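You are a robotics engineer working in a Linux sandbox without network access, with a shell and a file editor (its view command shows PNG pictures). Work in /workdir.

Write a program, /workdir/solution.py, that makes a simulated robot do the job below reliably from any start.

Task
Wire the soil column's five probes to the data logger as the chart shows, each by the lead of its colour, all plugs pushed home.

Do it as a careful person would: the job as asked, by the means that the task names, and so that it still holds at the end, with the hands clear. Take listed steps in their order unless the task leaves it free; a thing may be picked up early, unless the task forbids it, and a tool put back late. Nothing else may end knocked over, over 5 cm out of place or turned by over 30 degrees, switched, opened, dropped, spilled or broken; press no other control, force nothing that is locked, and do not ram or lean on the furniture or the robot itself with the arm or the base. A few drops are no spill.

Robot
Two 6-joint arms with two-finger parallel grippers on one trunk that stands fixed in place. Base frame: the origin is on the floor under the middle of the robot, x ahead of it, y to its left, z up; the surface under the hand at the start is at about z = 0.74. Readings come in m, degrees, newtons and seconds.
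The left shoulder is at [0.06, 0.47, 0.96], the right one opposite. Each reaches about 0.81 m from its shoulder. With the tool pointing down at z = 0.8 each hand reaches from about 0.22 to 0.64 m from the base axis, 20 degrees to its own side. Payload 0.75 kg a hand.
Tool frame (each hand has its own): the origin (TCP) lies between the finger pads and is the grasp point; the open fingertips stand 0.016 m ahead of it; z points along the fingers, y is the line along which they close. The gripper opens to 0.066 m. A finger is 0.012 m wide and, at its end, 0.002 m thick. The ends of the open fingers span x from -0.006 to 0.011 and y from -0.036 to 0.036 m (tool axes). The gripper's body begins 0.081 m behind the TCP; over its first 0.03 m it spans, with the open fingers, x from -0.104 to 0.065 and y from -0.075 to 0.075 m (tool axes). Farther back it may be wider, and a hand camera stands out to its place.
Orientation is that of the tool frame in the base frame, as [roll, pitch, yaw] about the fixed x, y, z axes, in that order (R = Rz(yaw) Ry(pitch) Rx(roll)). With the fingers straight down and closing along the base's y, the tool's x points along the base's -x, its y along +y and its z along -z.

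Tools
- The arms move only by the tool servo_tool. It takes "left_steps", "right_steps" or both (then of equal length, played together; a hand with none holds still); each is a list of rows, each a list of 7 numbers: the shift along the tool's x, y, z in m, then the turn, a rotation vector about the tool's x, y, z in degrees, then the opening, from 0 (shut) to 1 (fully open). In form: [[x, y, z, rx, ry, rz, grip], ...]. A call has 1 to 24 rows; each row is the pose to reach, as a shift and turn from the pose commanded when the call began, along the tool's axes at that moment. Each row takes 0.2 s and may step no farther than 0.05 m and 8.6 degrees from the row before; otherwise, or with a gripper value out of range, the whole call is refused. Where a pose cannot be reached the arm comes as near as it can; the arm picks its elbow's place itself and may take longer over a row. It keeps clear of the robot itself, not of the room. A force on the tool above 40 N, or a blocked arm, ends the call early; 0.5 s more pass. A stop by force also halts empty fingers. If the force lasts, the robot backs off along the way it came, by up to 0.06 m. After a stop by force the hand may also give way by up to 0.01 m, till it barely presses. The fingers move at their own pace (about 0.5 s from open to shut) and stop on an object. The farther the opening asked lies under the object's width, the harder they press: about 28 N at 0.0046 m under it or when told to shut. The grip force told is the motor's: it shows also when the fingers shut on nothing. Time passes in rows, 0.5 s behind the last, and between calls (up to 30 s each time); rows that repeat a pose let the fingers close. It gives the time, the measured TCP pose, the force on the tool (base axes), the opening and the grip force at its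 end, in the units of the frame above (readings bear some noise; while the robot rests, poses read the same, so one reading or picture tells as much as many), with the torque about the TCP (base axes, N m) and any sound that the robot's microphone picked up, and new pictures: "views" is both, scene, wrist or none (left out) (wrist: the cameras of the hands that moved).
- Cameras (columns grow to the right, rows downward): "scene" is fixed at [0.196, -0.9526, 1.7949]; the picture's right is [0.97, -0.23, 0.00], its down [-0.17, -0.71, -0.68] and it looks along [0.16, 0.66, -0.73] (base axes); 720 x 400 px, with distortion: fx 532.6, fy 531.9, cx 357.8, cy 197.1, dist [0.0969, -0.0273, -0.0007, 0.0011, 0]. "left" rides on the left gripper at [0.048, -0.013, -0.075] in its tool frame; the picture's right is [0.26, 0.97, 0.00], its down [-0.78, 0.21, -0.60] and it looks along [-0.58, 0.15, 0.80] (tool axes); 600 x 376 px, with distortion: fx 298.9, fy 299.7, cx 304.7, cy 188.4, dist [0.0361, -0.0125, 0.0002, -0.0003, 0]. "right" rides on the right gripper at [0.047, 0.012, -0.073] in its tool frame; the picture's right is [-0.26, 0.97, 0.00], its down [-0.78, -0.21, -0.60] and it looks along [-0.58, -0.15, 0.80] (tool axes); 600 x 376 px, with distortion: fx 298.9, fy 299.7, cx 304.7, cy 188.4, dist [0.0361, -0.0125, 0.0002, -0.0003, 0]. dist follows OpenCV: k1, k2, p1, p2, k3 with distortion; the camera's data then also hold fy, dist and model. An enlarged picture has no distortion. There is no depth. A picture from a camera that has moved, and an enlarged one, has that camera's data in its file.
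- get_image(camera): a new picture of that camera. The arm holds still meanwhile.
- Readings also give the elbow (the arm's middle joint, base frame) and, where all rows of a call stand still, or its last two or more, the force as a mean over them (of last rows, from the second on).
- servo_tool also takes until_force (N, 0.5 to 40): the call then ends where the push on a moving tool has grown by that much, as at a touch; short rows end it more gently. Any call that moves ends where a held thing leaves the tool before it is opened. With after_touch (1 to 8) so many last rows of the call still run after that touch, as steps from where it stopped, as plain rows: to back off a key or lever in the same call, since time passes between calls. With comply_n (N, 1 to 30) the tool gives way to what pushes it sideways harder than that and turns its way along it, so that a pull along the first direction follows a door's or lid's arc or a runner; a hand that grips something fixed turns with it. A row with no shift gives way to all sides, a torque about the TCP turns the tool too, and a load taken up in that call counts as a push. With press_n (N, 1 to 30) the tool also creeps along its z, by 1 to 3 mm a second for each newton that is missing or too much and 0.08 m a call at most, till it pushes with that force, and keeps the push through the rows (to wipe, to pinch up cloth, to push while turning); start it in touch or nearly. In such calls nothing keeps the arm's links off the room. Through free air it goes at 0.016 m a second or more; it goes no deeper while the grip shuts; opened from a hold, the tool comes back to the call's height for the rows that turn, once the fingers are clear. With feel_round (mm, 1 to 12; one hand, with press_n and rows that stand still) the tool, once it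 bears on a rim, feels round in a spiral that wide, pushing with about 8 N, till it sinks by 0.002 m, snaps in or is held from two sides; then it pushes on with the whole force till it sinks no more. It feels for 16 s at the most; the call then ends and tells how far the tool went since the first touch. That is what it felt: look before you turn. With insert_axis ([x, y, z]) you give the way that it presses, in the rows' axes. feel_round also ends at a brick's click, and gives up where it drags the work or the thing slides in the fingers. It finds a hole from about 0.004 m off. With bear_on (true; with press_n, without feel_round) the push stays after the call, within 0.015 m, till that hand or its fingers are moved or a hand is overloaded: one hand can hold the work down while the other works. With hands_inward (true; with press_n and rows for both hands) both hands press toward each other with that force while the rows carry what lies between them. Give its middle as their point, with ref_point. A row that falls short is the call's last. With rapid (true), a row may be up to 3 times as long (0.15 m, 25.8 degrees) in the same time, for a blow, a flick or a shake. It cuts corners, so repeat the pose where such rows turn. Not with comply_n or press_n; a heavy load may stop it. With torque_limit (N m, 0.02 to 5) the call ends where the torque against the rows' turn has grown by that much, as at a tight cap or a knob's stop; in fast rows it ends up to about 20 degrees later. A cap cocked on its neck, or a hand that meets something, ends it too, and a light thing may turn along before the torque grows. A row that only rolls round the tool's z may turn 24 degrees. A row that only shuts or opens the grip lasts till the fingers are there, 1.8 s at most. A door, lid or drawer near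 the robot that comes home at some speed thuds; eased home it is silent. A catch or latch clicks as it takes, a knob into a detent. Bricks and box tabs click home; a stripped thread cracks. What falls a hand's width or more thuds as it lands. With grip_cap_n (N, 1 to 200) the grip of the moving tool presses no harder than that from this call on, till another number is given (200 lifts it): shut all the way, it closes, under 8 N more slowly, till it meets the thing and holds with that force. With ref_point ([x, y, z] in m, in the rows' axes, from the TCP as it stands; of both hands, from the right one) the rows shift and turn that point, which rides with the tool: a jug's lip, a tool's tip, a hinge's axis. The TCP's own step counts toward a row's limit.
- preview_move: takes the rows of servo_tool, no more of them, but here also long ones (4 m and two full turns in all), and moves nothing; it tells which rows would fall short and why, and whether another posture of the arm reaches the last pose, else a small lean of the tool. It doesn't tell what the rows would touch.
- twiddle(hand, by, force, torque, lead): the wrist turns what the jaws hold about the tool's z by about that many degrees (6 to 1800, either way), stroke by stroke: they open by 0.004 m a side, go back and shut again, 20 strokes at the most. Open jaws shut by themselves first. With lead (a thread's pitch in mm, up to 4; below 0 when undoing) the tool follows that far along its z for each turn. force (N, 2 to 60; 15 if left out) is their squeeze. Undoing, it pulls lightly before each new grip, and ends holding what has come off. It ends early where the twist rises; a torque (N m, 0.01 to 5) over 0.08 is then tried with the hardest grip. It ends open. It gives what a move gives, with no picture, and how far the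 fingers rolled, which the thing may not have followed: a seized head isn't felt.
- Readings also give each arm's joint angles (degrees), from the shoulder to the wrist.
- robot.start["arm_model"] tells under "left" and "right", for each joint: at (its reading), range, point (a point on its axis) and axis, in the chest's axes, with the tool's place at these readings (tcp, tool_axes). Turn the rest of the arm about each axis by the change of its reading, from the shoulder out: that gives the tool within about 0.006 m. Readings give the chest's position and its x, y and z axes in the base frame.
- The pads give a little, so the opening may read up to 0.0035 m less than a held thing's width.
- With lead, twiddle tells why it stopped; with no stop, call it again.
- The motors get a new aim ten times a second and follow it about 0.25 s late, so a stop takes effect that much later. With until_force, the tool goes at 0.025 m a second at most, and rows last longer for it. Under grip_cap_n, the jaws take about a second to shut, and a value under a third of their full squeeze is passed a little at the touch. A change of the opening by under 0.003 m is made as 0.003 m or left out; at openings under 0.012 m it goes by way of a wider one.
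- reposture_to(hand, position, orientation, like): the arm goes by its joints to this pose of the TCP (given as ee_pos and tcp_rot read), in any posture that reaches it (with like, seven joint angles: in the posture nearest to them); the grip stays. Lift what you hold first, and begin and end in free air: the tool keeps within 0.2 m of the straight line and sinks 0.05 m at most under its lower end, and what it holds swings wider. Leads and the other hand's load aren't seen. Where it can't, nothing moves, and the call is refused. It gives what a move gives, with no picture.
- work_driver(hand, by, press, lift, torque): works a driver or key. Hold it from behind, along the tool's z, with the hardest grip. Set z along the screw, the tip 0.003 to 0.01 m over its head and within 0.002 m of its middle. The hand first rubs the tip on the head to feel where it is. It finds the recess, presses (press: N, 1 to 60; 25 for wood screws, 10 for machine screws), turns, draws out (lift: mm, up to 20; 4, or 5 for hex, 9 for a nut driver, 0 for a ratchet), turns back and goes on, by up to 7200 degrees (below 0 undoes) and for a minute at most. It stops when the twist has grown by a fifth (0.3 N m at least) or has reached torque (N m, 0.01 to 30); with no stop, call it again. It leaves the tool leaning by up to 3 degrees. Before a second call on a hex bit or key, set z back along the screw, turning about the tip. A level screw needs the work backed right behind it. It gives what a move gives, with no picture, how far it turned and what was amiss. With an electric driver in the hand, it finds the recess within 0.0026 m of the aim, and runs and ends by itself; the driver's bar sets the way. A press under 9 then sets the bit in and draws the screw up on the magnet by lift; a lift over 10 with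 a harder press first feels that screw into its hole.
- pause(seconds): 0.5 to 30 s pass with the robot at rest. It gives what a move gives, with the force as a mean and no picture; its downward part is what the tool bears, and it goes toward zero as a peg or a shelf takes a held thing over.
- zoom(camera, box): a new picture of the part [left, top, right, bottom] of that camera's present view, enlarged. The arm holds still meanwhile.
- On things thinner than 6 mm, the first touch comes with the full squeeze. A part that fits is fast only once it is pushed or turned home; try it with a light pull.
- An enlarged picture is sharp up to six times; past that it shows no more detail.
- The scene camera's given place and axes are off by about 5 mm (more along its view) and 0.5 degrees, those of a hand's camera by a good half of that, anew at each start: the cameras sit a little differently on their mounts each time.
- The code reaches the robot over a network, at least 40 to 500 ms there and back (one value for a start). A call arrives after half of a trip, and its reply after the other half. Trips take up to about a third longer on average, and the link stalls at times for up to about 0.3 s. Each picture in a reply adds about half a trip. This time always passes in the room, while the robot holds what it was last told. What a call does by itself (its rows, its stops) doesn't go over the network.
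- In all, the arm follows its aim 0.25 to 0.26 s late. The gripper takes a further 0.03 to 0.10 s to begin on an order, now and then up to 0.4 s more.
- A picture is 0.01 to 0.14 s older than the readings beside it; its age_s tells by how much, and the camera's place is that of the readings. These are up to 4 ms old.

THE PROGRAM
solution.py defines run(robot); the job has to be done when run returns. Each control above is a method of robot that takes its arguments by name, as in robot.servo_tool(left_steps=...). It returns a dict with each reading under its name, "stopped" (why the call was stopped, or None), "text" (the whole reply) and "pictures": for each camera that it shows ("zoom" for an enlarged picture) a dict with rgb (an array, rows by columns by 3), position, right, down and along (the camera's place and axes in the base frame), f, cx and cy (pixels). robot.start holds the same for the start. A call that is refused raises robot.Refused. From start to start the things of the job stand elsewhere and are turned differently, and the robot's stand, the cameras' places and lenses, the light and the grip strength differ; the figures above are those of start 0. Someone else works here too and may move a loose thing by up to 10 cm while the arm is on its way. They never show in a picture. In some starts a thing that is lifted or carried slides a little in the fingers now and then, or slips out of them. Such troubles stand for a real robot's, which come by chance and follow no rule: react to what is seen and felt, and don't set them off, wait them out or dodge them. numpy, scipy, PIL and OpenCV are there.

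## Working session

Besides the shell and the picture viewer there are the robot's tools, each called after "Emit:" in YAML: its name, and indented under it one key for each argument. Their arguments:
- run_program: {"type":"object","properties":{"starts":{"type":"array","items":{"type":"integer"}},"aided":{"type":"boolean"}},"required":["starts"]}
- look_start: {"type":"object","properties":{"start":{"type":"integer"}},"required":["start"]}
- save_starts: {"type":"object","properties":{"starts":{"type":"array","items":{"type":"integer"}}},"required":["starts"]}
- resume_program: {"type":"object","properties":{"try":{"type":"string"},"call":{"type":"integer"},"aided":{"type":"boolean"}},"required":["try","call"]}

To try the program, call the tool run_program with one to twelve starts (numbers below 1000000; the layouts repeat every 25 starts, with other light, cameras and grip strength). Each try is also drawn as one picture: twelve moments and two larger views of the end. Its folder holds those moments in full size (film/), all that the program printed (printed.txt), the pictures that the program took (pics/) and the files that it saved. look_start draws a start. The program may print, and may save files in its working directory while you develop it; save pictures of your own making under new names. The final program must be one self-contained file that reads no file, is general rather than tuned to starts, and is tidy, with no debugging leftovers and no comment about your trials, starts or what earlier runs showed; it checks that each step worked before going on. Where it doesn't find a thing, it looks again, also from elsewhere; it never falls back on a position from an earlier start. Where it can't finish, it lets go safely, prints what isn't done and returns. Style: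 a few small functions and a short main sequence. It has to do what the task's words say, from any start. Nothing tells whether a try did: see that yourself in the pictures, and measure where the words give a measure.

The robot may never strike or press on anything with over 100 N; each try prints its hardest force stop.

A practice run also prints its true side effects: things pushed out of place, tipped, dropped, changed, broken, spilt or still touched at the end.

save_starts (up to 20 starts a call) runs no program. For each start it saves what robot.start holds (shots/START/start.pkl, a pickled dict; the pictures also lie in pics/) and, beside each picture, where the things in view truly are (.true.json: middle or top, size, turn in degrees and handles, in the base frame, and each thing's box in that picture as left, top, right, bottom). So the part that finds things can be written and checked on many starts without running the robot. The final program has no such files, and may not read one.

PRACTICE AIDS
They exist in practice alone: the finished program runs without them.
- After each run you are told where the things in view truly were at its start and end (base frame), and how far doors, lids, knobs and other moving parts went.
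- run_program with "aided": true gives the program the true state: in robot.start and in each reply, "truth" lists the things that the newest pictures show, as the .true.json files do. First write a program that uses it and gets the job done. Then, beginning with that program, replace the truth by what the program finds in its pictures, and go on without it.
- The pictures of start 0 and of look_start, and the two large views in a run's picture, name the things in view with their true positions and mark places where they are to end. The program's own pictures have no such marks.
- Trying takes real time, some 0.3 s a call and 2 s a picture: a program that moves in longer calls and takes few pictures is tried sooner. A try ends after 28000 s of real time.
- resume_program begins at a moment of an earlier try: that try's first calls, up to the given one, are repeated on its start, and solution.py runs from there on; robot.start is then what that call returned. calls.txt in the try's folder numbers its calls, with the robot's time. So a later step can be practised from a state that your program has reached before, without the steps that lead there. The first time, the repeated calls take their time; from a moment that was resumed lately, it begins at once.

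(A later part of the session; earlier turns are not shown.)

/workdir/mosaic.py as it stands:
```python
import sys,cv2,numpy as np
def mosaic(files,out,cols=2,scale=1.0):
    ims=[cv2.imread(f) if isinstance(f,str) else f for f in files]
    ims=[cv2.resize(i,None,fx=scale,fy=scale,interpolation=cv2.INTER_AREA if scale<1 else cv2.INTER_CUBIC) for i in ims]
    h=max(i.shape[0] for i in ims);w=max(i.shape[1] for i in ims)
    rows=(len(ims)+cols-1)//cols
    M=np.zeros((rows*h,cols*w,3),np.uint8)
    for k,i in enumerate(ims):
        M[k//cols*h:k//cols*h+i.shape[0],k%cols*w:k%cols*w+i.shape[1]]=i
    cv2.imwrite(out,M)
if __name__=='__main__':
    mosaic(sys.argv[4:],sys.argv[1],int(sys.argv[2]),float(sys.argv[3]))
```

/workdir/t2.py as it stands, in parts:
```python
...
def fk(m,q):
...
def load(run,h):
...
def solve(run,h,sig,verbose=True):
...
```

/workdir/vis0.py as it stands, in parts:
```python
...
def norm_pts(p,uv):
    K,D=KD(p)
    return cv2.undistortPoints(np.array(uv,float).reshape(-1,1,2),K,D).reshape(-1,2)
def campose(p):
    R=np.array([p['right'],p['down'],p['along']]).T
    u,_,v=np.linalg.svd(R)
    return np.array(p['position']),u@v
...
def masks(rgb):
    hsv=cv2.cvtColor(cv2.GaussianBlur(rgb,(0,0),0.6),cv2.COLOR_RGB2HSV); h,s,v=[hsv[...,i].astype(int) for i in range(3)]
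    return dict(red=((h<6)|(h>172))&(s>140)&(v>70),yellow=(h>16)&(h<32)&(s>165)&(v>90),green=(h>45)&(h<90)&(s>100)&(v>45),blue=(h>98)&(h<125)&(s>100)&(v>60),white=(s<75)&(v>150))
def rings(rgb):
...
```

```bash
cd /workdir; cat > t3.py <<'E'
from t2 import *
def jac(ax,pt,p): return np.r_[np.cross(ax,p-pt).T,ax.T]
def ik(m,q,P,R):
    q=np.array(q,float)
    for i in range(8):
        p,r,ax,pt=fk(m,q)
        dq=np.linalg.solve(jac(ax,pt,p),np.r_[P-p,Rot.from_matrix(R@r.T).as_rotvec()])
        q[[0,1,3,4,5,6]]+=np.degrees(dq)
    return q
def chain(run,h):
    L=pickle.load(open(run+'/log.pkl','rb'));m=L[0][2]['arm_model'][h]
    o=L[0][2];P=np.array(o[h+'_ee_pos']);R=Rot.from_euler('xyz',o[h+'_tcp_rot'],degrees=True).as_matrix()
    ql=np.array(o[h+'_joint angles'])
    for n,k,o in L[1:]:
        if h+'_steps' not in k: continue
        row=np.array(k[h+'_steps'][-1]);P=P+R@row[:3];R=R@Rot.from_rotvec(row[3:6],degrees=True).as_matrix()
        q=np.array(o[h+'_joint angles'])
        pos=np.array(o[h+'_ee_pos']);Rm=Rot.from_euler('xyz',o[h+'_tcp_rot'],degrees=True).as_matrix()
        qm=ik(m,q,pos,Rm);qc=ik(m,q,P,R)
        _,_,ax,pt=fk(m,q)
        tau=jac(ax,pt,pos).T@np.r_[o[h+'_ft_force'],o[h+'_torque']]
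        yield (qm-ql)[[0,1,3,4,5,6]],(qc-qm)[[0,1,3,4,5,6]],tau
        ql=qm
if __name__=='__main__':
  np.set_printoptions(precision=2,formatter={'float':lambda x:f'{x:6.2f}'})
  for a,b,c in chain('runs/005_start0','right'): print(a,b,c)
  print()
  for a,b,c in list(chain('runs/004_start0','right'))[2:45:2]: print(a,b,c)
E
python3 t3.py
```

```text
[  6.06   5.49  40.15 -73.36 -55.74  59.31] [  0.10   0.68   0.75  -1.38  -0.46   0.57] [  0.25  -1.20  -1.63  -0.46  -0.05   0.03]
[-12.93  -5.94  16.69 -10.90 -13.31   4.31] [ -0.49  -1.16   0.57  -0.55  -0.60  -0.17] [  0.79   0.84  -1.76  -0.33  -0.76   0.03]
[ 19.01  20.85 -36.07  22.28  17.86 -12.80] [  0.24   0.44  -0.42  -0.15   0.25   0.25] [ -1.28   0.03   2.18   0.54   1.24   0.02]
[-19.76  -8.25  20.57  14.28 -35.62  -8.86] [ -0.31  -1.29   0.45  -1.15  -0.59   1.24] [  0.37   1.10  -1.55  -0.08  -0.70   0.02]
[  9.97   8.36 -18.71   0.28  42.72 -17.70] [  0.25   0.84  -0.64  -0.60   0.51   0.12] [ -1.12   0.19   2.21   0.47   1.31   0.05]
[-10.66   5.13  -3.11  20.26 -16.97 -13.93] [ -0.28   0.33  -0.26   0.02  -0.64  -0.19] [ -0.36   0.35   2.66   0.24   1.62  -0.00]
[ -6.92   7.52 -22.31  27.60  29.32 -25.95] [ -0.07   0.54  -0.62  -0.13   0.46   0.26] [ -0.21   0.70   2.88  -0.09   1.93   0.02]
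[  1.20  -4.29  14.48  14.41 -26.03  -5.46] [  0.28  -2.23   0.78  -0.32  -0.74   0.42] [ -0.50  -0.07  -2.94   0.11  -1.85   0.01]
[  8.00 -14.56  14.32 -50.24   9.77  60.78] [  0.11  -1.47   0.30  -0.76   0.47   0.25] [  0.47   0.25  -2.13  -0.30  -1.58  -0.02]
[-17.47 -11.89  17.92  34.01 -28.79 -87.05] [ -0.01  -1.44   0.27  -0.88  -0.02   0.72] [  0.36   1.10  -1.26  -0.02  -0.94  -0.07]
[ -3.77  -2.10 -13.75   1.47  45.42  20.02] [ -0.06  -0.44  -0.84  -0.26   0.38   0.35] [  0.48   1.00   1.40   0.16   0.29  -0.03]
[ -0.16   0.13  -1.52   0.32   0.81  45.03] [  0.04   0.45  -0.43  -0.53  -0.06   0.44] [ -0.22   0.30   2.30  -0.03   1.27   0.03]
[ -0.01   2.14   1.89  -0.44  -4.11  45.15] [  0.10   0.61   0.34  -0.37  -0.07   0.39] [  0.20  -1.20  -1.16   0.14  -0.05   0.01]
[  8.22  -7.38  25.40   0.10 -15.45   8.40] [ -0.15  -0.63   0.49  -0.20  -0.60  -0.20] [ -0.09  -0.09  -2.60  -0.10  -1.49  -0.02]
[-12.12  23.65 -36.86   0.55  10.58 -13.09] [ -0.04   0.79  -1.06  -0.46   0.49   0.40] [  0.05   0.88   3.04  -0.01   1.64   0.01]
[ 14.81  -0.30   7.72 -21.80  10.14  25.33] [  0.05  -1.23   0.34  -0.83   0.39   0.34] [  0.85   0.08  -2.62  -0.07  -2.00   0.01]
[  2.32  -9.45  15.99   8.20  -5.64  19.57] [  0.32  -0.99   0.35  -0.04  -0.11   0.47] [  0.43   0.02  -2.17  -0.13  -1.29  -0.05]
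[ -5.79   8.91 -15.79  -9.49  -5.54 -39.96] [ -0.38   0.74  -0.88  -0.40  -0.27  -0.70] [ -0.74   0.08   2.26   0.15   1.67   0.03]
[ -4.32 -25.98   5.43  22.76  16.91 -87.73] [ -0.11  -0.84  -0.72  -0.42   0.04  -0.20] [  0.17   1.43   1.19   0.10  -0.25   0.02]

[ -7.10  17.28 -10.24  -3.03  -8.55  -1.67] [ -0.03   0.92  -0.79  -0.73  -0.40   0.21] [ -0.79   0.08   2.21   0.26   1.38   0.07]
[  0.25   0.13  -0.32  -0.04   0.19   0.10] [  0.18   0.64  -0.49  -0.41  -0.02   0.30] [ -0.26   0.76   2.58   0.26   1.07  -0.05]
[  0.18   0.25  -0.45   0.13   0.24  -0.02] [  0.18   0.57  -0.33  -0.53  -0.05   0.52] [ -0.62  -0.07   1.99   0.13   1.04  -0.03]
[  0.17   0.10  -0.22   0.06   0.17   0.06] [  0.12   0.72  -0.62  -0.36   0.04   0.45] [ -1.10   0.30   2.52   0.11   1.32  -0.06]
[  0.01   0.23  -0.38   0.11   0.18  -0.04] [  0.21   0.56  -0.52  -0.30   0.07   0.36] [ -0.51   0.19   2.54   0.21   1.26  -0.04]
[ -0.08   0.02  -0.03   0.04  -0.02  -0.11] [ -0.12   0.16   0.25  -0.58  -0.33   0.35] [ -0.17  -0.37   0.78   0.05   0.54  -0.01]
[ -0.14   0.01   0.30   0.03  -0.14  -0.22] [ -0.19  -0.23   0.67  -0.70  -0.51   0.39] [  0.71  -0.87  -1.74  -0.05  -0.69   0.08]
[ -0.26   0.04   0.27  -0.06  -0.28   0.01] [ -0.26  -0.60   0.58  -0.48  -0.39   0.10] [  0.37  -0.49  -1.86  -0.11  -0.79   0.07]
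[ -0.16   0.04   0.25   0.05  -0.13  -0.10] [ -0.22  -0.91   0.59  -0.64  -0.39   0.10] [  0.50  -0.05  -1.87  -0.09  -0.90   0.08]
[ -0.03  -0.04   0.08   0.18  -0.06  -0.25] [ -0.18  -1.36   0.29  -0.33   0.02  -0.02] [  0.33   0.60  -0.60  -0.06  -0.63  -0.04]
[ -0.05   0.02  -0.10   0.51   0.31  -0.60] [ -0.11  -1.83   0.29  -0.54  -0.04   0.26] [  0.12   1.56   0.07   0.03  -0.47  -0.02]
[ -0.03  -0.41   0.03   0.44   0.20  -0.52] [ -0.08  -1.84   0.14  -0.48  -0.04   0.19] [  0.31   1.59   0.06   0.02  -0.53  -0.05]
[  0.05  -0.23   0.03   0.09   0.27  -0.09] [ -0.11  -1.87   0.11  -0.34  -0.11   0.02] [  0.39   2.28   0.51   0.13  -0.48  -0.03]
[ -0.01  -0.04   0.01  -0.26  -0.11   0.30] [ -0.06  -1.31   0.22  -0.72  -0.45   0.59] [  0.36   1.07  -0.29   0.08  -0.35   0.04]
[  0.03  -0.03   0.02  -0.57  -0.28   0.60] [ -0.06  -0.75   0.29  -0.67  -0.52   0.47] [  0.50  -0.02  -0.20   0.09  -0.07   0.03]
[  0.01  -0.03   0.05  -0.44  -0.27   0.48] [ -0.04  -0.27   0.35  -0.57  -0.46   0.40] [  0.12  -0.24  -0.50  -0.01  -0.07   0.03]
[ -0.01   0.07  -0.09  -0.08  -0.12   0.06] [ -0.01   0.19   0.43  -0.83  -0.48   0.64] [ -0.26  -1.08  -0.43  -0.09   0.22   0.01]
[ -0.03   0.13  -0.18   0.09  -0.02  -0.21] [ -0.31   0.50  -0.27  -0.36  -0.27  -0.06] [ -0.40   0.43   2.60   0.22   1.30  -0.04]
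[ -0.10   0.30  -0.45   0.22   0.02  -0.41] [ -0.31   0.54  -0.45  -0.25  -0.11  -0.11] [ -0.48   0.28   2.59   0.24   1.32  -0.00]
[ -0.23   0.24  -0.38   0.15   0.10  -0.37] [ -0.18   0.60  -0.48  -0.37  -0.04   0.03] [ -0.60   0.36   2.80   0.21   1.39  -0.04]
[ -0.20   0.25  -0.40   0.22   0.04  -0.41] [ -0.22   0.58  -0.41  -0.39  -0.09   0.02] [ -0.52   0.59   2.97   0.31   1.40   0.00]
[  0.01   0.01   0.03  -0.25  -0.02   0.31] [  0.09   0.07   0.54  -0.69  -0.36   0.52] [ -0.23  -1.07  -1.20  -0.14  -0.28   0.06]
```

```bash
cd /workdir; cat > arm0.py <<'E'
import pickle, numpy as np, cv2
from scipy.spatial.transform import Rotation
np.set_printoptions(precision=4, suppress=True, linewidth=200)
LOG=[]
OUT=open('out.txt','w')
def say(*a): print(*a,file=OUT,flush=True)
class Rec:
    def __init__(s, robot):
        s.r=robot; s.Refused=robot.Refused; s.start=robot.start
        LOG.append(('start',{},dict(robot.start)))
    def __getattr__(s,n):
        f=getattr(s.r,n)
        def g(**k):
            o=f(**k); LOG.append((n,k,dict(o)))
            return o
        return g
def dump():
    pickle.dump(LOG,open('log.pkl','wb'))
def rot(v): return cv2.Rodrigues(np.asarray(v,float))[0]
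def rotvec(R): return Rotation.from_matrix(R).as_rotvec()
def tool(heading,tilt,roll=0):
    h,t,r=np.radians([heading,tilt,roll])
    return rot([0,0,h])@rot([r,0,0])@rot([0,-t,0])@np.diag([-1.,1,-1])
JOINTS=[0,1,3,4,5,6]
PLAY=np.radians([0.15,0.85,0.45,0.2,0.33,0.2])
class Arm:
    def __init__(s,robot,side):
        s.robot,s.side=robot,side
        m=robot.start['arm_model'][side]; chest=np.array(robot.start['chest position'])
        s.axes=np.array(m['axis'])[JOINTS]; s.axes/=np.linalg.norm(s.axes,axis=1)[:,None]
        s.points=np.array(m['point'])[JOINTS]+chest
        s.zero=np.radians(m['at'])[JOINTS]; s.limits=np.radians(m['range'])[JOINTS]
        s.home=np.array(m['tcp'])+chest,Rotation.from_matrix(np.array(m['tool_axes']).T).as_matrix()
        s.play=np.zeros(6); s.grip=1.0; s.offset=np.zeros(6); s.shift=np.zeros(3)
        s.read(robot.start)
    def fk(s,q):
        R,t,A,P=np.eye(3),np.zeros(3),[],[]
        for a,p,d in zip(s.axes,s.points,q-s.zero):
            A.append(R@a);P.append(R@p+t);r=rot(a*d)
            t=R@(p-r@p)+t;R=R@r
        p=R@s.home[0]+t;A=np.array(A)
        return p,R@s.home[1],np.r_[np.cross(A,p-np.array(P)).T,A.T]
    def ik(s,p,R,q):
        q=q.copy()
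        for i in range(30):
            p1,R1,J=s.fk(q); e=np.r_[p-p1,rotvec(R@R1.T)]
            if np.abs(e).max()<2e-5: return q
            d=np.linalg.solve(J.T@J+1e-6*np.eye(6),J.T@e)
            q+=d*min(1,0.4/np.abs(d).max())
        return None
    def read(s,o):
        s.o=o;h=s.side
        s.q=s.ik(np.array(o[h+'_ee_pos']),Rotation.from_euler('xyz',o[h+'_tcp_rot'],degrees=True).as_matrix(),np.radians(o[h+'_joint angles'])[JOINTS])
        s.force=np.array(o[h+'_ft_force']);s.width=o[h+'_width']
    def pose(s):
        p,R,_=s.fk(s.q+s.offset); return p+R@s.shift,R
    def move(s,p,R=None,grip=None,step=0.03,hold=0,**k):
        p0,R0=s.pose();R=R0 if R is None else R;p=np.array(p,float)
        if grip is not None:s.grip=grip
        w=rotvec(R0.T@R);n=int(max(1,np.ceil(np.linalg.norm(p-p0)/step),np.ceil(np.linalg.norm(w)/0.11)))
        c0,C0,_=s.fk(s.q+s.play);q=s.q.copy();play=s.play.copy();rows=[]
        for i in range(1,n+1):
            Ri=R0@rot(w*i/n)
            qn=s.ik(p0+(p-p0)*i/n-Ri@s.shift,Ri,q+s.offset)-s.offset
            play=np.where(np.abs(qn-q)>2.5e-4,PLAY*np.sign(qn-q),play);q=qn
            c,C,_=s.fk(q+play)
            rows.append([*map(float,C0.T@(c-c0)),*map(float,np.degrees(rotvec(C0.T@C))),s.grip])
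        o=s.robot.servo_tool(**{s.side+'_steps':rows+rows[-1:]*hold},**k)
        s.read(o);s.play=np.clip(q+play-s.q,-PLAY,PLAY)
        p1,R1=s.pose()
        say(s.side,'to',p,'err',((p1-p)*1000).round(1),np.degrees(rotvec(R1@R.T)).round(1),'F',s.force,'w',s.width,o['stopped'],'t',o['t'])
        return o
    def settle(s,p,R=None,tol=0.0006,**k):
        R=s.pose()[1] if R is None else R
        for i in range(6):
            s.move(p,R,**k)
            if np.linalg.norm(s.pose()[0]-p)<tol: break
E
cat > e3.py <<'E'
def run(robot):
    r=Rec(robot)
    try:
        a=Arm(r,'right');a.offset=np.radians([0.11,0.59,-0.38,1.0,-0.37,1.32]);a.shift=np.array([0.004,-0.001,-0.008])
        for tilt,c in ((0,[0.38,-0.329]),(15,[0.38,-0.329]),(30,[0.38,-0.329])):
            R=tool(-90,tilt);P=np.array([*c,0.747])-R[:,2]*0.008
            a.move(P-R[:,2]*0.06,R,grip=0.5)
            a.settle(P-R[:,2]*0.04,R)
            r.get_image(camera='right')
            a.settle(P-R[:,2]*0.012,R)
            r.get_image(camera='right')
            o=a.move(P+[0,0,-0.012],R,step=0.004,until_force=6,views='wrist');say(o['text'].split('left_ee')[0])
            a.move(a.pose()[0],grip=0,views='wrist')
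            p0=a.pose()[0]
            a.move(p0+[0,0,0.05],views='wrist')
            r.zoom(camera='right',box=[200,100,400,260])
            a.move(p0+[0,0,0.005]);a.move(p0+[0,0,0.001],step=0.002)
            a.move(a.pose()[0],grip=0.5)
            a.move(p0+[0,0,0.05])
    finally:
        dump()
E
cat arm0.py e3.py > solution.py
```

```text
(no output)
```

Emit:
run_program:
  starts: [0]

```text
start 0: the program ran to its end; ended at 73 s after 62 calls; force stops 0; side effects: none; picture: runs/006_start0/film.png
truly, at the start (base frame, m): red lead middle [0.492, -0.068, 0.743]; red plug middle [0.525, 0.294, 0.747], turned 180.0 degrees; red plug middle [0.458, -0.431, 0.747], turned -4.0 degrees; yellow lead middle [0.505, 0.019, 0.744]; yellow plug middle [0.519, 0.382, 0.747], turned -4.0 degrees; yellow plug middle [0.494, -0.345, 0.747], turned 178.0 degrees; green lead middle [0.262, -0.02, 0.743]; green plug middle [0.272, 0.345, 0.747], turned 178.0 degrees; green plug middle [0.253, -0.385, 0.747], turned 173.0 degrees; blue lead middle [0.374, 0.036, 0.743]; blue plug middle [0.368, 0.401, 0.747], turned 164.0 degrees; blue plug middle [0.38, -0.329, 0.747], turned -180.0 degrees; white lead middle [0.304, 0.015, 0.743]; white plug middle [0.312, 0.38, 0.747], turned 4.0 degrees; white plug middle [0.295, -0.35, 0.747], turned 178.0 degrees
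truly, at the end (base frame, m): red lead middle [0.492, -0.068, 0.743]; red plug middle [0.525, 0.294, 0.747], turned 180.0 degrees; red plug middle [0.458, -0.431, 0.747], turned -4.0 degrees; yellow lead middle [0.505, 0.019, 0.744]; yellow plug middle [0.519, 0.382, 0.747], turned -4.0 degrees; yellow plug middle [0.494, -0.345, 0.747], turned 178.0 degrees; green lead middle [0.262, -0.02, 0.743]; green plug middle [0.272, 0.345, 0.747], turned 178.0 degrees; green plug middle [0.253, -0.385, 0.747], turned 173.0 degrees; blue lead middle [0.378, 0.034, 0.743]; blue plug middle [0.368, 0.398, 0.747], turned 171.0 degrees; blue plug middle [0.382, -0.329, 0.747], turned 176.0 degrees; white lead middle [0.304, 0.015, 0.743]; white plug middle [0.312, 0.38, 0.747], turned 4.0 degrees; white plug middle [0.295, -0.35, 0.747], turned 178.0 degrees
```

```bash
cd /workdir; d=$(ls -d runs/* | tail -1); cat $d/out.txt | cut -c1-200; python3 mosaic.py v/a.png 3 0.9 $(ls $d/pics/*.png | tail -n +4 | head -18)
```

```text
right to [ 0.38  -0.329  0.815] err [-0.6  1.4  0.8] [0.4 0.4 0.5] F [1.8 1.1 3.5] w 0.0329 None t 3.7
right to [ 0.38  -0.329  0.795] err [ 0.3  0.3 -0.2] [ 0.2 -0.  -0.4] F [ 1.1 -0.3  2.1] w 0.0329 None t 4.7
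right to [ 0.38  -0.329  0.767] err [ 0.3 -1.9 -2. ] [-0.4 -0.3  0.3] F [1.5 0.6 2.3] w 0.0329 None t 6.2
right to [ 0.38  -0.329  0.767] err [-0.2 -0.8 -2.6] [-0.1 -0.   0.1] F [-2.4 -0.7 -4.4] w 0.0329 None t 7.2
right to [ 0.38  -0.329  0.767] err [-1.6  0.1 -2.3] [ 0.1  0.4 -0.1] F [-0.7 -0.4 -5.1] w 0.0329 None t 8.3
right to [ 0.38  -0.329  0.767] err [-0.4  0.1  0.5] [-0.   0.3 -0.2] F [-1.1  0.3 -3.9] w 0.0329 None t 9.3
right to [ 0.38  -0.329  0.767] err [-0.2  0.8  0.2] [ 0.1 -0.1  0.2] F [3.1 1.4 2.1] w 0.0329 None t 10.3
right to [ 0.38  -0.329  0.767] err [-1.  -0.9  0.5] [-0.2  0.3 -0.1] F [-6.  -2.7  1.3] w 0.0329 None t 11.3
right to [ 0.38  -0.329  0.743] err [ 1.3  0.5 18.8] [ 0.1 -0.1 -0.2] F [-1.7  0.3  1. ] w 0.0329 stopped in row 5 (right hand): the force on the tool changed by as much as was asked; the commanded po
t: 13.4

right to [ 0.3813 -0.3285  0.7618] err [-0.8 -0.6 -0. ] [-0.1  0.3  0. ] F [-5.6 -2.1 -0.1] w 0.0126 None t 14.7
right to [ 0.3805 -0.329   0.8118] err [-2.5 -0.3  0.8] [0.1 0.1 0.1] F [-2.1  0.2 -5.1] w 0.0126 None t 16.0
right to [ 0.3805 -0.329   0.7668] err [2.2 1.1 5.6] [ 0.3 -0.6 -0.1] F [-4.6 -2.2  3.4] w 0.0126 None t 17.8
right to [ 0.3805 -0.329   0.7628] err [ 1.1  0.6 -0.5] [ 0.1 -0.2 -0. ] F [2.5 0.4 3.9] w 0.0126 None t 19.6
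right to [ 0.3816 -0.3285  0.7622] err [ 0.5 -0.1 -0.2] [ 0.  -0.1 -0.1] F [1.6 0.9 5.5] w 0.0322 None t 20.7
right to [ 0.3805 -0.329   0.8118] err [-0.9  0.5 -3. ] [-0.2  0.5  0.1] F [-1.2 -1.1 -4.8] w 0.0325 None t 21.9
right to [ 0.38   -0.3114  0.8127] err [1.  0.7 3.6] [ 0.1 -0.6 -0. ] F [-5.5 -3.8  0.4] w 0.0325 None t 23.3
right to [ 0.38   -0.3166  0.7934] err [ 2.1  0.2 -0. ] [-0.1 -0.1 -0. ] F [1.9 1.  2.8] w 0.0325 None t 24.3
right to [ 0.38   -0.3166  0.7934] err [-1.5 -0.8 -3.1] [-0.1  0.2  0.3] F [ 5.2  2.6 -2.3] w 0.0325 None t 25.3
right to [ 0.38   -0.3166  0.7934] err [-2.4 -1.1 -2.3] [-0.3  0.5 -0.1] F [ 0.4  1.3 -3.4] w 0.0325 None t 26.5
right to [ 0.38   -0.3166  0.7934] err [ 0.3  0.1 -0.2] [0.1 0.  0. ] F [-1.2 -0.6 -4.5] w 0.0325 None t 27.5
right to [ 0.38   -0.3238  0.7663] err [ 0.4 -0.5  0.4] [ 0.3 -0.6  0.2] F [-0.1  0.5  3.2] w 0.0325 None t 29.2
right to [ 0.38   -0.3238  0.7663] err [-0.9 -0.7 -1. ] [-0.2 -0.   0.1] F [-6.2 -4.3  2.2] w 0.0325 None t 30.2
right to [ 0.38   -0.3238  0.7663] err [-1.7  0.3 -0.7] [-0.1  0.4  0.1] F [-0.2 -0.5 -4. ] w 0.0325 None t 31.2
right to [ 0.38   -0.3238  0.7663] err [-0.4 -0.4 -0.6] [-0.1  0.3  0.2] F [ 5.4  3.5 -3.6] w 0.0325 None t 32.2
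right to [ 0.38   -0.3238  0.7663] err [ 0.4 -0.9 -0.4] [-0.   0.2  0. ] F [ 2.2  1.5 -4.7] w 0.0325 None t 33.2
right to [ 0.38   -0.3238  0.7663] err [ 0.7 -1.2 -0.2] [-0.1 -0.1 -0.6] F [ 4.4  2.  -3.8] w 0.0325 None t 34.1
right to [ 0.38   -0.3269  0.7427] err [ 1.3  2.5 19.6] [ 0.3 -0.6 -0.6] F [-2.3 -1.6 -1.5] w 0.0325 stopped in row 4 (right hand): the force on the tool changed by as much as was asked; the commanded
t: 36.5

right to [ 0.3813 -0.3244  0.7623] err [ 0.2  0.3 -0.1] [ 0.1 -0.1  0. ] F [ 3.1  1.4 -0.9] w 0.0126 None t 37.8
right to [ 0.3815 -0.3241  0.8122] err [1.2 1.3 1.5] [ 0.2 -0.1  0.1] F [-0.6  0.2 -5.2] w 0.0126 None t 39.1
right to [ 0.3815 -0.3241  0.7672] err [4.3 1.  6.5] [ 0.4 -0.6 -0. ] F [2.8 2.  2.4] w 0.0126 None t 40.8
right to [ 0.3815 -0.3241  0.7632] err [-0.2  0.5 -0.8] [-0.  -0.  -0.1] F [1.3 0.3 4.2] w 0.0126 None t 42.8
right to [ 0.3812 -0.3236  0.7624] err [ 0.3 -0.3  0.3] [-0.2 -0.1 -0.1] F [ 0.9 -0.4  1.1] w 0.0325 None t 44.8
right to [ 0.3815 -0.3241  0.8122] err [-2.7 -0.9 -3.5] [-0.2  0.4  0.1] F [ 0.1 -0.3 -5.5] w 0.0325 None t 46.0
right to [ 0.38   -0.295   0.8059] err [1.7 0.6 1.6] [ 0.2 -0.3  0.1] F [-5.6 -3.7  1.9] w 0.0325 None t 47.5
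right to [ 0.38   -0.305   0.7886] err [0.8 1.4 0.2] [ 0.  -0.4  0.1] F [1.8 1.  3.1] w 0.0325 None t 48.5
right to [ 0.38   -0.305   0.7886] err [ 0.3 -0.8  0.1] [-0.2 -0.  -0.3] F [ 4.   3.2 -2.4] w 0.0325 None t 49.5
right to [ 0.38   -0.305   0.7886] err [-1.5 -1.2 -1.2] [-0.2  0.1 -0.2] F [ 4.9  3.5 -2.9] w 0.0325 None t 50.5
right to [ 0.38   -0.305   0.7886] err [-1.3 -1.1  0.2] [-0.4  0.6  0.3] F [-1.  -1.3 -3.7] w 0.0325 None t 51.5
right to [ 0.38   -0.305   0.7886] err [ 0.6 -0.3  0.3] [-0.   0.1  0. ] F [-1.1 -0.6 -2.8] w 0.0325 None t 52.5
right to [ 0.38   -0.305   0.7886] err [ 0.3 -0.1  0. ] [-0.  -0.2 -0.2] F [ 6.5  3.6 -3. ] w 0.0325 None t 53.5
right to [ 0.38   -0.319   0.7643] err [ 0.7 -0.1  3.4] [ 0.1 -0.1 -0. ] F [2.2 1.6 2.4] w 0.0325 None t 55.0
right to [ 0.38   -0.319   0.7643] err [-0.  -0.4 -1.3] [-0.   0.   0.2] F [-4.8 -4.   2.3] w 0.0325 None t 56.0
right to [ 0.38   -0.319   0.7643] err [ 0.3  0.2 -1. ] [-0.   0.  -0.1] F [-2.6 -1.2 -3.9] w 0.0325 None t 57.0
right to [ 0.38   -0.319   0.7643] err [ 0.3  0.  -1.4] [ 0.1 -0.1  0.1] F [ 5.4  4.2 -3.9] w 0.0325 None t 58.0
right to [ 0.38   -0.319   0.7643] err [-0.1 -0.1 -1.2] [-0.   0.2  0.3] F [-0.3  0.3 -4.1] w 0.0325 None t 58.9
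right to [ 0.38   -0.319   0.7643] err [-0.2  0.2  0.1] [ 0.1  0.  -0. ] F [-0.3 -0.8 -4.5] w 0.0325 None t 59.9
right to [ 0.38   -0.325   0.7419] err [ 1.   5.5 19.4] [ 0.4 -0.3 -0.1] F [-2.7 -1.3 -0.5] w 0.0325 stopped in row 4 (right hand): the force on the tool changed by as much as was asked; the commanded
t: 62.5

right to [ 0.381  -0.3195  0.7614] err [ 0.3  0.1 -0.1] [ 0.  -0.2 -0.1] F [2.9 2.  1.1] w 0.0126 None t 63.8
right to [ 0.3813 -0.3194  0.8113] err [2.2 2.3 2.4] [ 0.4 -0.5 -0.2] F [-1.2 -0.9 -4.1] w 0.0126 None t 65.1
right to [ 0.3813 -0.3194  0.7663] err [3.8 2.5 6.2] [ 0.7 -1.   0.3] F [1.4 1.7 2.5] w 0.0126 None t 66.9
right to [ 0.3813 -0.3194  0.7623] err [ 1.1  0.6 -0.8] [-0.   0.1 -0.3] F [1.6 0.7 3.2] w 0.0126 None t 69.0
right to [ 0.3823 -0.3188  0.7615] err [-0.3 -0.1  0.3] [-0.1  0.1 -0. ] F [-1.3 -1.3  0.1] w 0.0325 None t 71.1
right to [ 0.3813 -0.3194  0.8113] err [ 0.9  0.5 -3.8] [-0.1  0.3  0.1] F [ 2.9  1.5 -4.7] w 0.0325 None t 72.3
```

View /workdir/v/a.png

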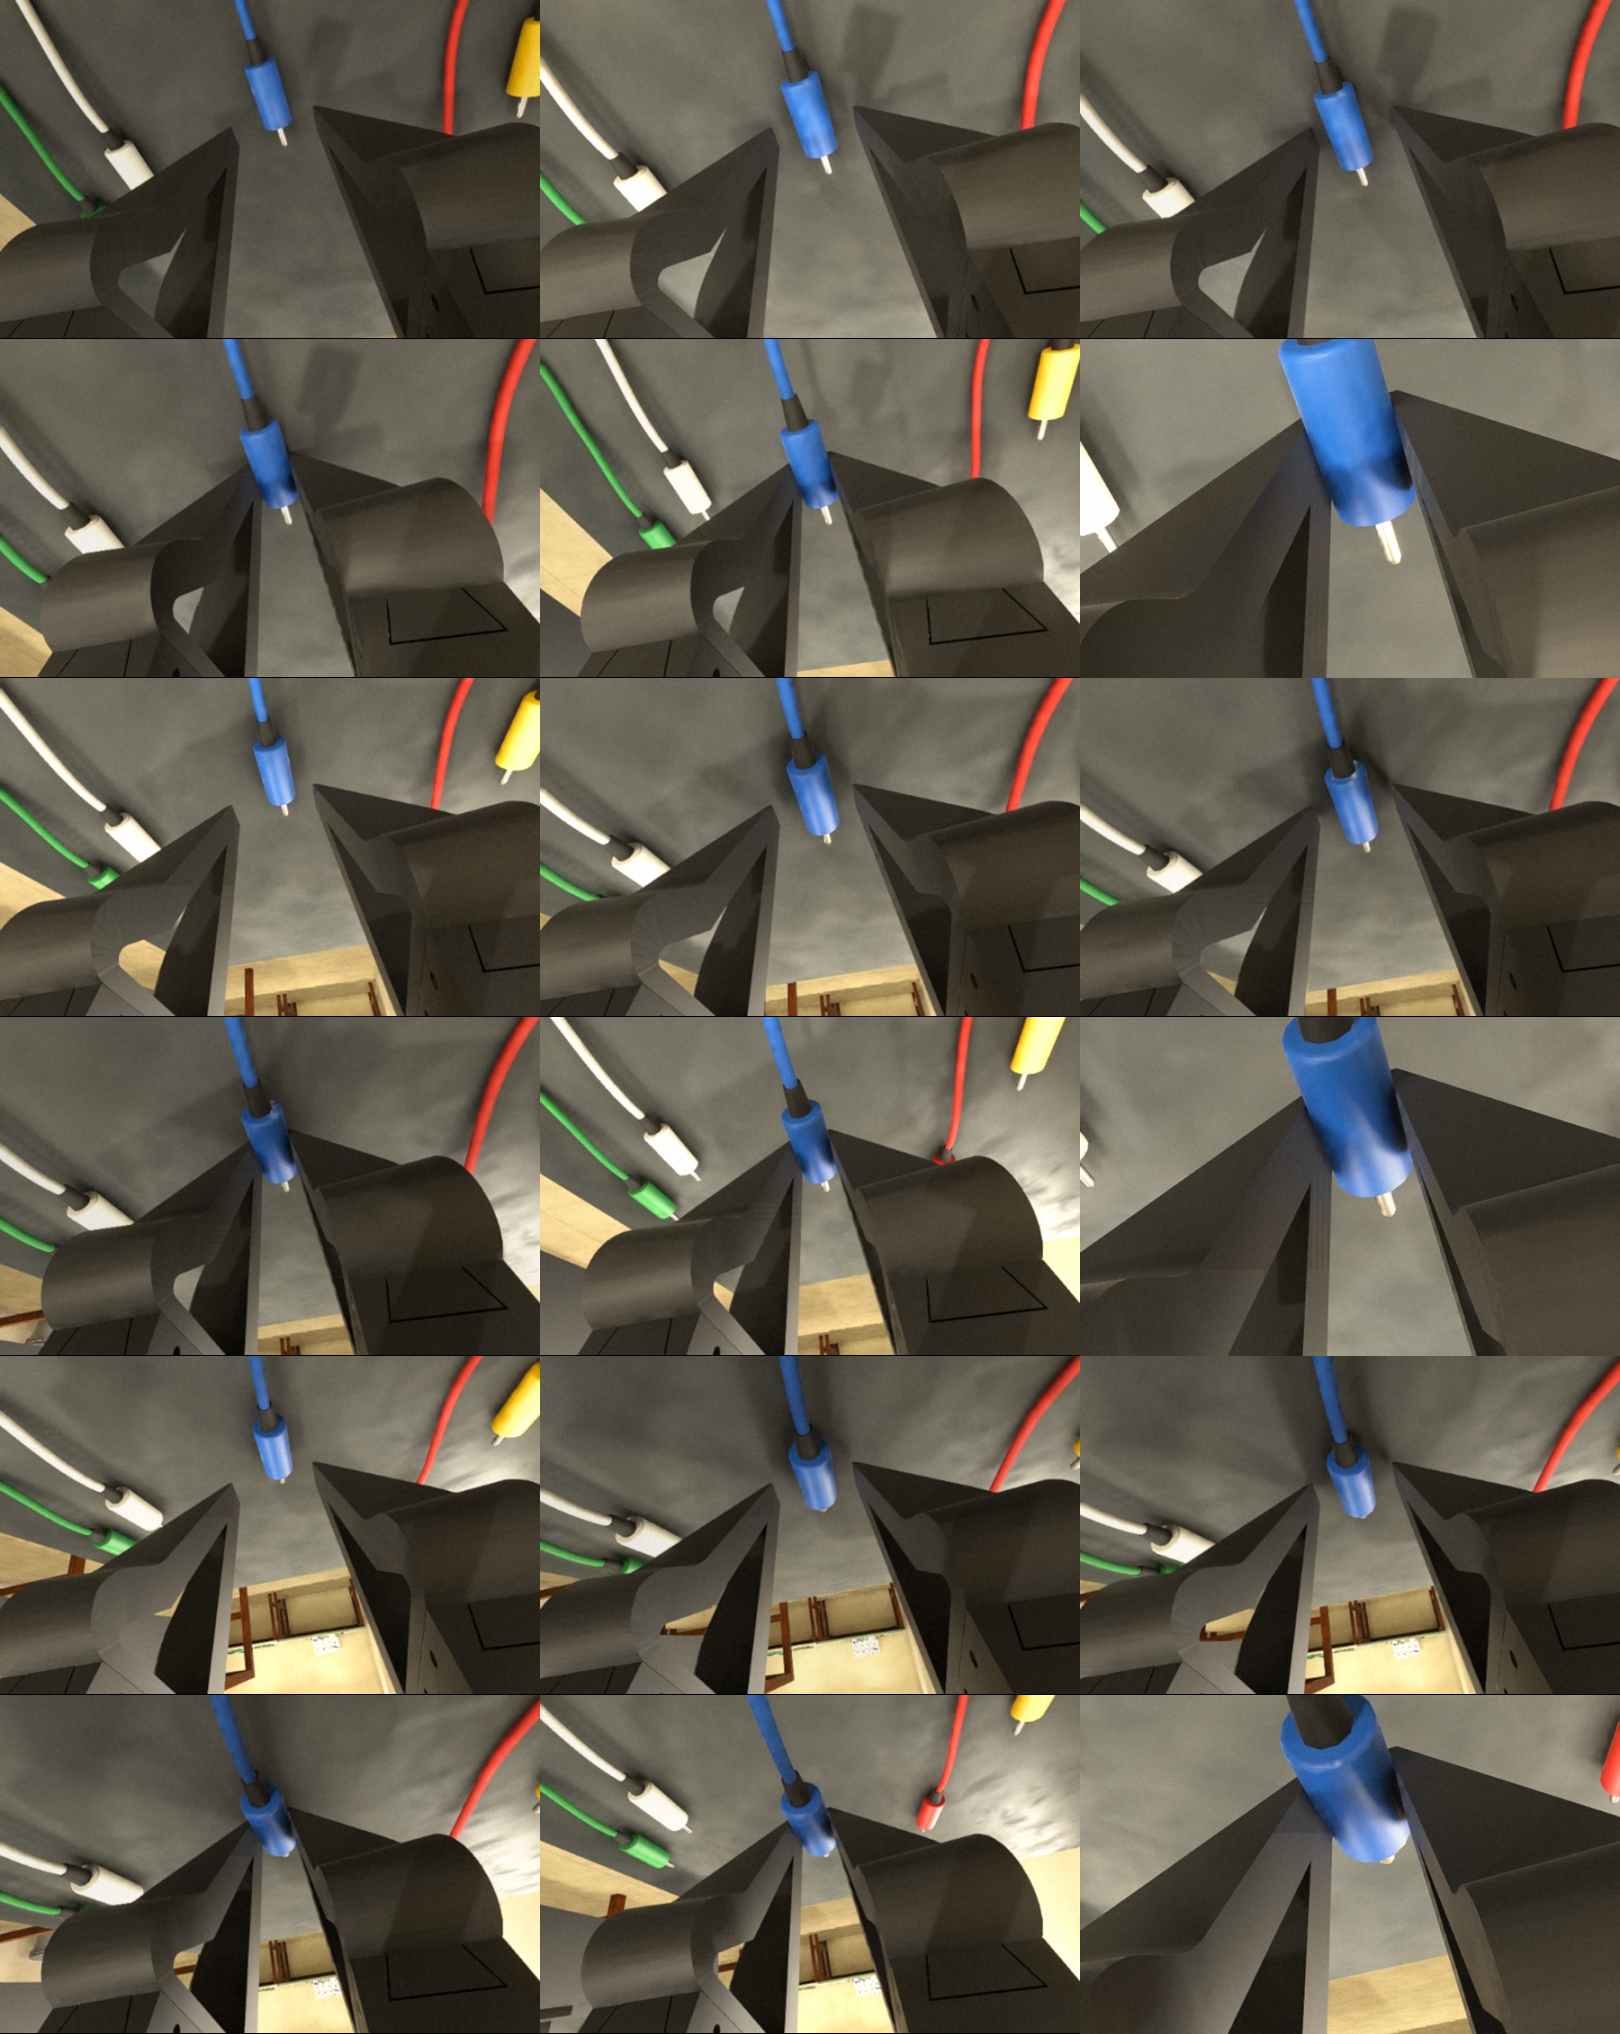

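```bash
cd /workdir; cat > t4.py <<'E'
from vis0 import *
for s in range(25):
    d=pickle.load(open(f'shots/{s}/start.pkl','rb'));out=f'{s:2d} '
    for cam in ('left','right'):
        p=d['pictures'][cam];c,R=campose(p)
        th=[t for t in json.load(open(f'shots/{s}/pics/000_{cam}.true.json'))['things'] if 'plug' in t['name'] and 'box' in t and min(t['box'][:2])>2 and t['box'][2]<597]
        A=[];B=[]
        for t in th:
            b=t['box'];a=R@np.r_[norm_pts(p,[(b[0]+b[2])/2,(b[1]+b[3])/2])[0],1];A.append(a/np.linalg.norm(a));v=t['centre']-c;B.append(v/np.linalg.norm(v))
        R=Rot.align_vectors(B,A)[0].as_matrix()@R
        if cam=='left':
          for col in ('yellow','green','blue'):
            m=cv2.morphologyEx(masks(p['rgb'])[col].astype(np.uint8),cv2.MORPH_OPEN,np.ones((7,7)))
            n,lab,st,ce=cv2.connectedComponentsWithStats(m)
            for i in range(1,n):
                a=R@np.r_[norm_pts(p,ce[i])[0],1];P=c+a*(0.82-c[2])/a[2]
                if 0.5<P[0]<0.7 and 250<st[i,4]<1200: out+=f'{col[0]}({P[0]:.3f},{P[1]:.3f}) '
        else:
            for r in rings(p['rgb']):
                a=R@np.r_[norm_pts(p,r[:2])[0],1];P=c+a*(0.793-c[2])/a[2]
                out+=f'o({P[0]:.3f},{P[1]:.3f}) '
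    print(out)
E
python3 t4.py
```

```text
 0 y(0.544,0.241) g(0.544,0.177) b(0.557,0.115) 
 1 y(0.546,0.243) g(0.557,0.181) b(0.557,0.113) 
 2 y(0.606,0.297) g(0.617,0.232) b(0.555,0.067) b(0.559,0.149) b(0.618,0.159) o(0.598,-0.100) o(0.597,-0.192) o(0.598,-0.146) o(0.597,-0.239) 
 3 g(0.609,0.229) b(0.608,0.158) 
 4 y(0.550,0.349) g(0.550,0.281) b(0.515,0.126) b(0.517,0.202) b(0.560,0.216) 
 5 y(0.543,0.286) g(0.545,0.225) b(0.559,0.163) 
 6 y(0.598,0.306) g(0.602,0.239) b(0.546,0.102) b(0.536,0.302) b(0.623,0.176) 
 7 y(0.548,0.290) g(0.547,0.225) b(0.554,0.158) 
 8 y(0.597,0.292) g(0.594,0.223) b(0.545,0.237) b(0.608,0.160) 
 9 y(0.598,0.345) g(0.599,0.277) b(0.615,0.215) 
10 y(0.595,0.340) g(0.596,0.275) b(0.546,0.292) b(0.545,0.360) b(0.608,0.211) o(0.591,-0.098) 
11 y(0.595,0.291) g(0.596,0.225) b(0.541,0.120) b(0.538,0.257) b(0.613,0.162) 
12 y(0.594,0.244) g(0.598,0.184) b(0.615,0.122) 
13 y(0.599,0.289) g(0.599,0.223) b(0.542,0.098) b(0.542,0.270) b(0.614,0.157) 
14 y(0.533,0.281) g(0.557,0.230) b(0.557,0.160) 
15 y(0.549,0.351) g(0.550,0.283) b(0.516,0.216) b(0.560,0.218) 
16 y(0.589,0.237) g(0.609,0.181) b(0.610,0.111) 
17 y(0.595,0.289) g(0.594,0.223) b(0.608,0.161) 
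18 y(0.586,0.284) g(0.600,0.229) b(0.615,0.166) o(0.591,-0.148) o(0.591,-0.103) 
19 y(0.599,0.343) g(0.603,0.275) b(0.550,0.147) b(0.618,0.211) 
20 y(0.551,0.342) g(0.556,0.277) b(0.512,0.211) b(0.557,0.208) o(0.542,-0.101) o(0.543,-0.057) 
21 y(0.549,0.393) g(0.555,0.329) b(0.513,0.260) b(0.555,0.260) 
22 y(0.584,0.326) g(0.595,0.271) b(0.612,0.210) o(0.586,-0.106) o(0.586,-0.062) 
23 y(0.554,0.302) g(0.566,0.241) b(0.519,0.072) b(0.519,0.173) b(0.569,0.169) 
24 y(0.550,0.392) g(0.558,0.327) b(0.506,0.170) b(0.509,0.255) b(0.558,0.258) o(0.543,-0.134) 
```

```bash
cd /workdir; cat > t5.py <<'E'
from vis0 import *
from mosaic import mosaic
L=pickle.load(open('runs/006_start0/log.pkl','rb'))
for n,k,o in L:
    if o.get('stopped'): print(o['stopped']);break
Z=[o['pictures']['zoom'] for n,k,o in L if n=='zoom']
W=[o['pictures']['right'] for n,k,o in L if 'right' in o.get('pictures',{})]
L5=pickle.load(open('runs/005_start0/log.pkl','rb'))
V=[o['pictures']['left'] for n,k,o in L5 if 'left' in o.get('pictures',{})]
up=lambda im,s:cv2.resize(im[...,::-1],None,fx=s,fy=s,interpolation=cv2.INTER_CUBIC)
g=lambda im:(255*(im/255.)**0.6).astype(np.uint8)
mosaic([g(up(Z[0]['rgb'][:300,100:450],2)),g(up(W[3]['rgb'][60:240,200:400],3.3)),g(up(V[10]['rgb'][0:100,380:500],6))],'v/a.png',3,1)
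E
python3 t5.py
```

```text
stopped in row 5 (right hand): the force on the tool changed by as much as was asked; the commanded pose now lies on the row's line, as far along as the tool got
```

View /workdir/v/a.png

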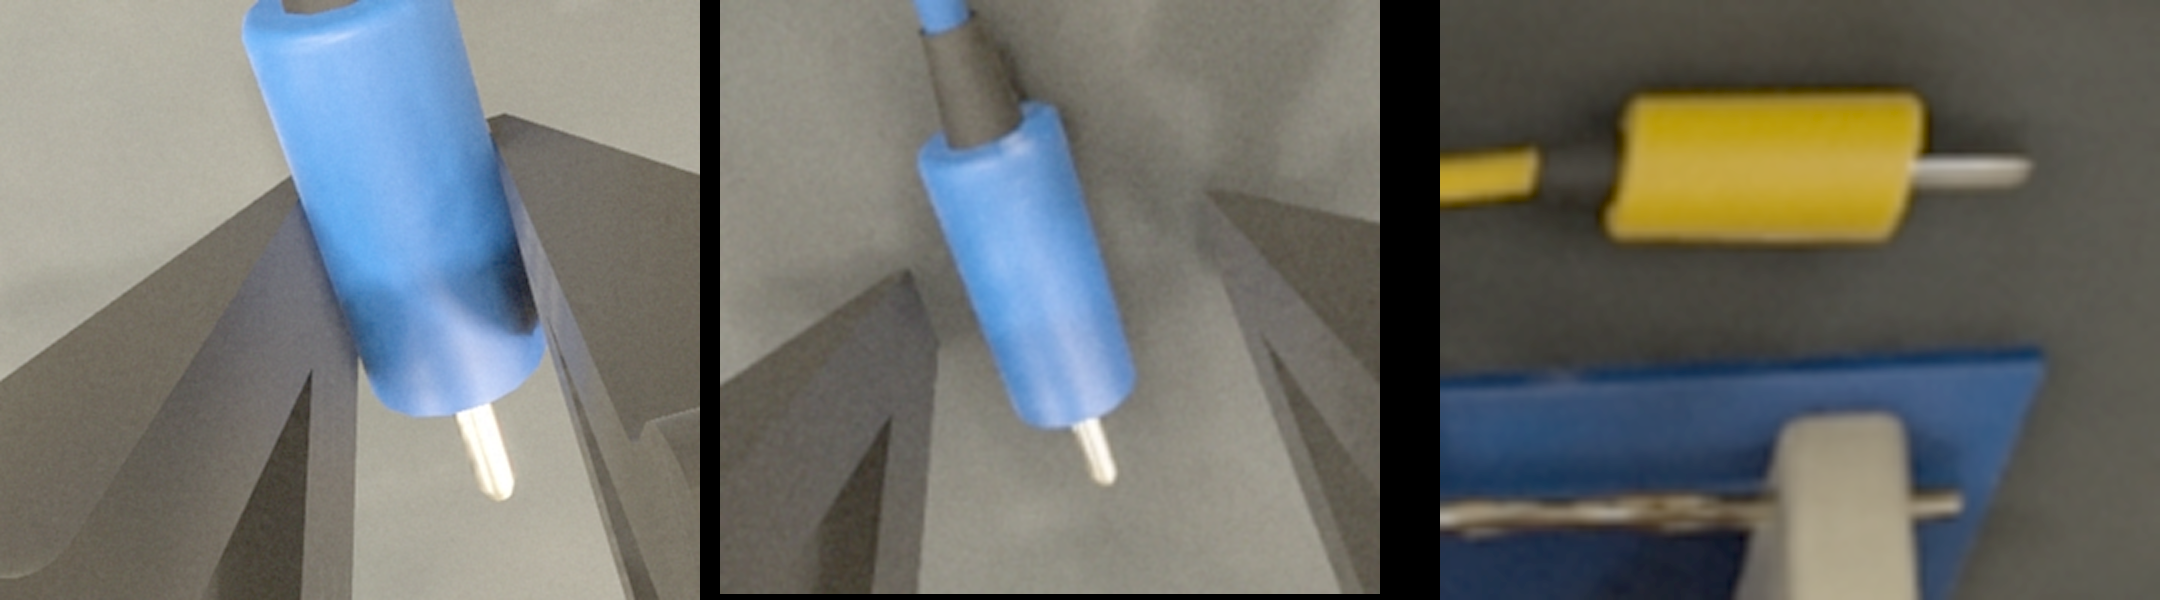

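```bash
cd /workdir; cat > e4.py <<'E'
def run(robot):
    r=Rec(robot)
    try:
        for h,s,Y in (('left',1,0.23),('right',-1,-0.20)):
            a=Arm(r,h)
            a.move([0.36,0.13*s,1.0],tool(0,58),views='wrist')
            if s<0:
                a.move([0.40,-0.10,0.97],tool(0,50),views='wrist');r.zoom(camera=h,box=[150,100,450,376])
            for p,R in (([0.38,Y,0.92],tool(0,42)),([0.42,Y-0.06,0.88],tool(15,40,20)),([0.42,Y+0.06,0.88],tool(-15,40,-20)),([0.42,Y+0.12*s,0.90],tool(-35*s,35,10*s)),([0.40,Y-0.08*s,0.92],tool(25*s,30,-10*s)),([0.40,Y,0.86],tool(0,15)),([0.34,Y+0.1*s,0.98],tool(0,-10)),([0.40,Y+0.02*s,0.97],tool(90*s,-10))):
                a.move(p,R,step=0.045,views='wrist')
            a.move([0.3,0.35*s,1.05],tool(0,0),step=0.045)
    finally:
        dump()
E
cat arm0.py e4.py > solution.py
```

```text
(no output)
```

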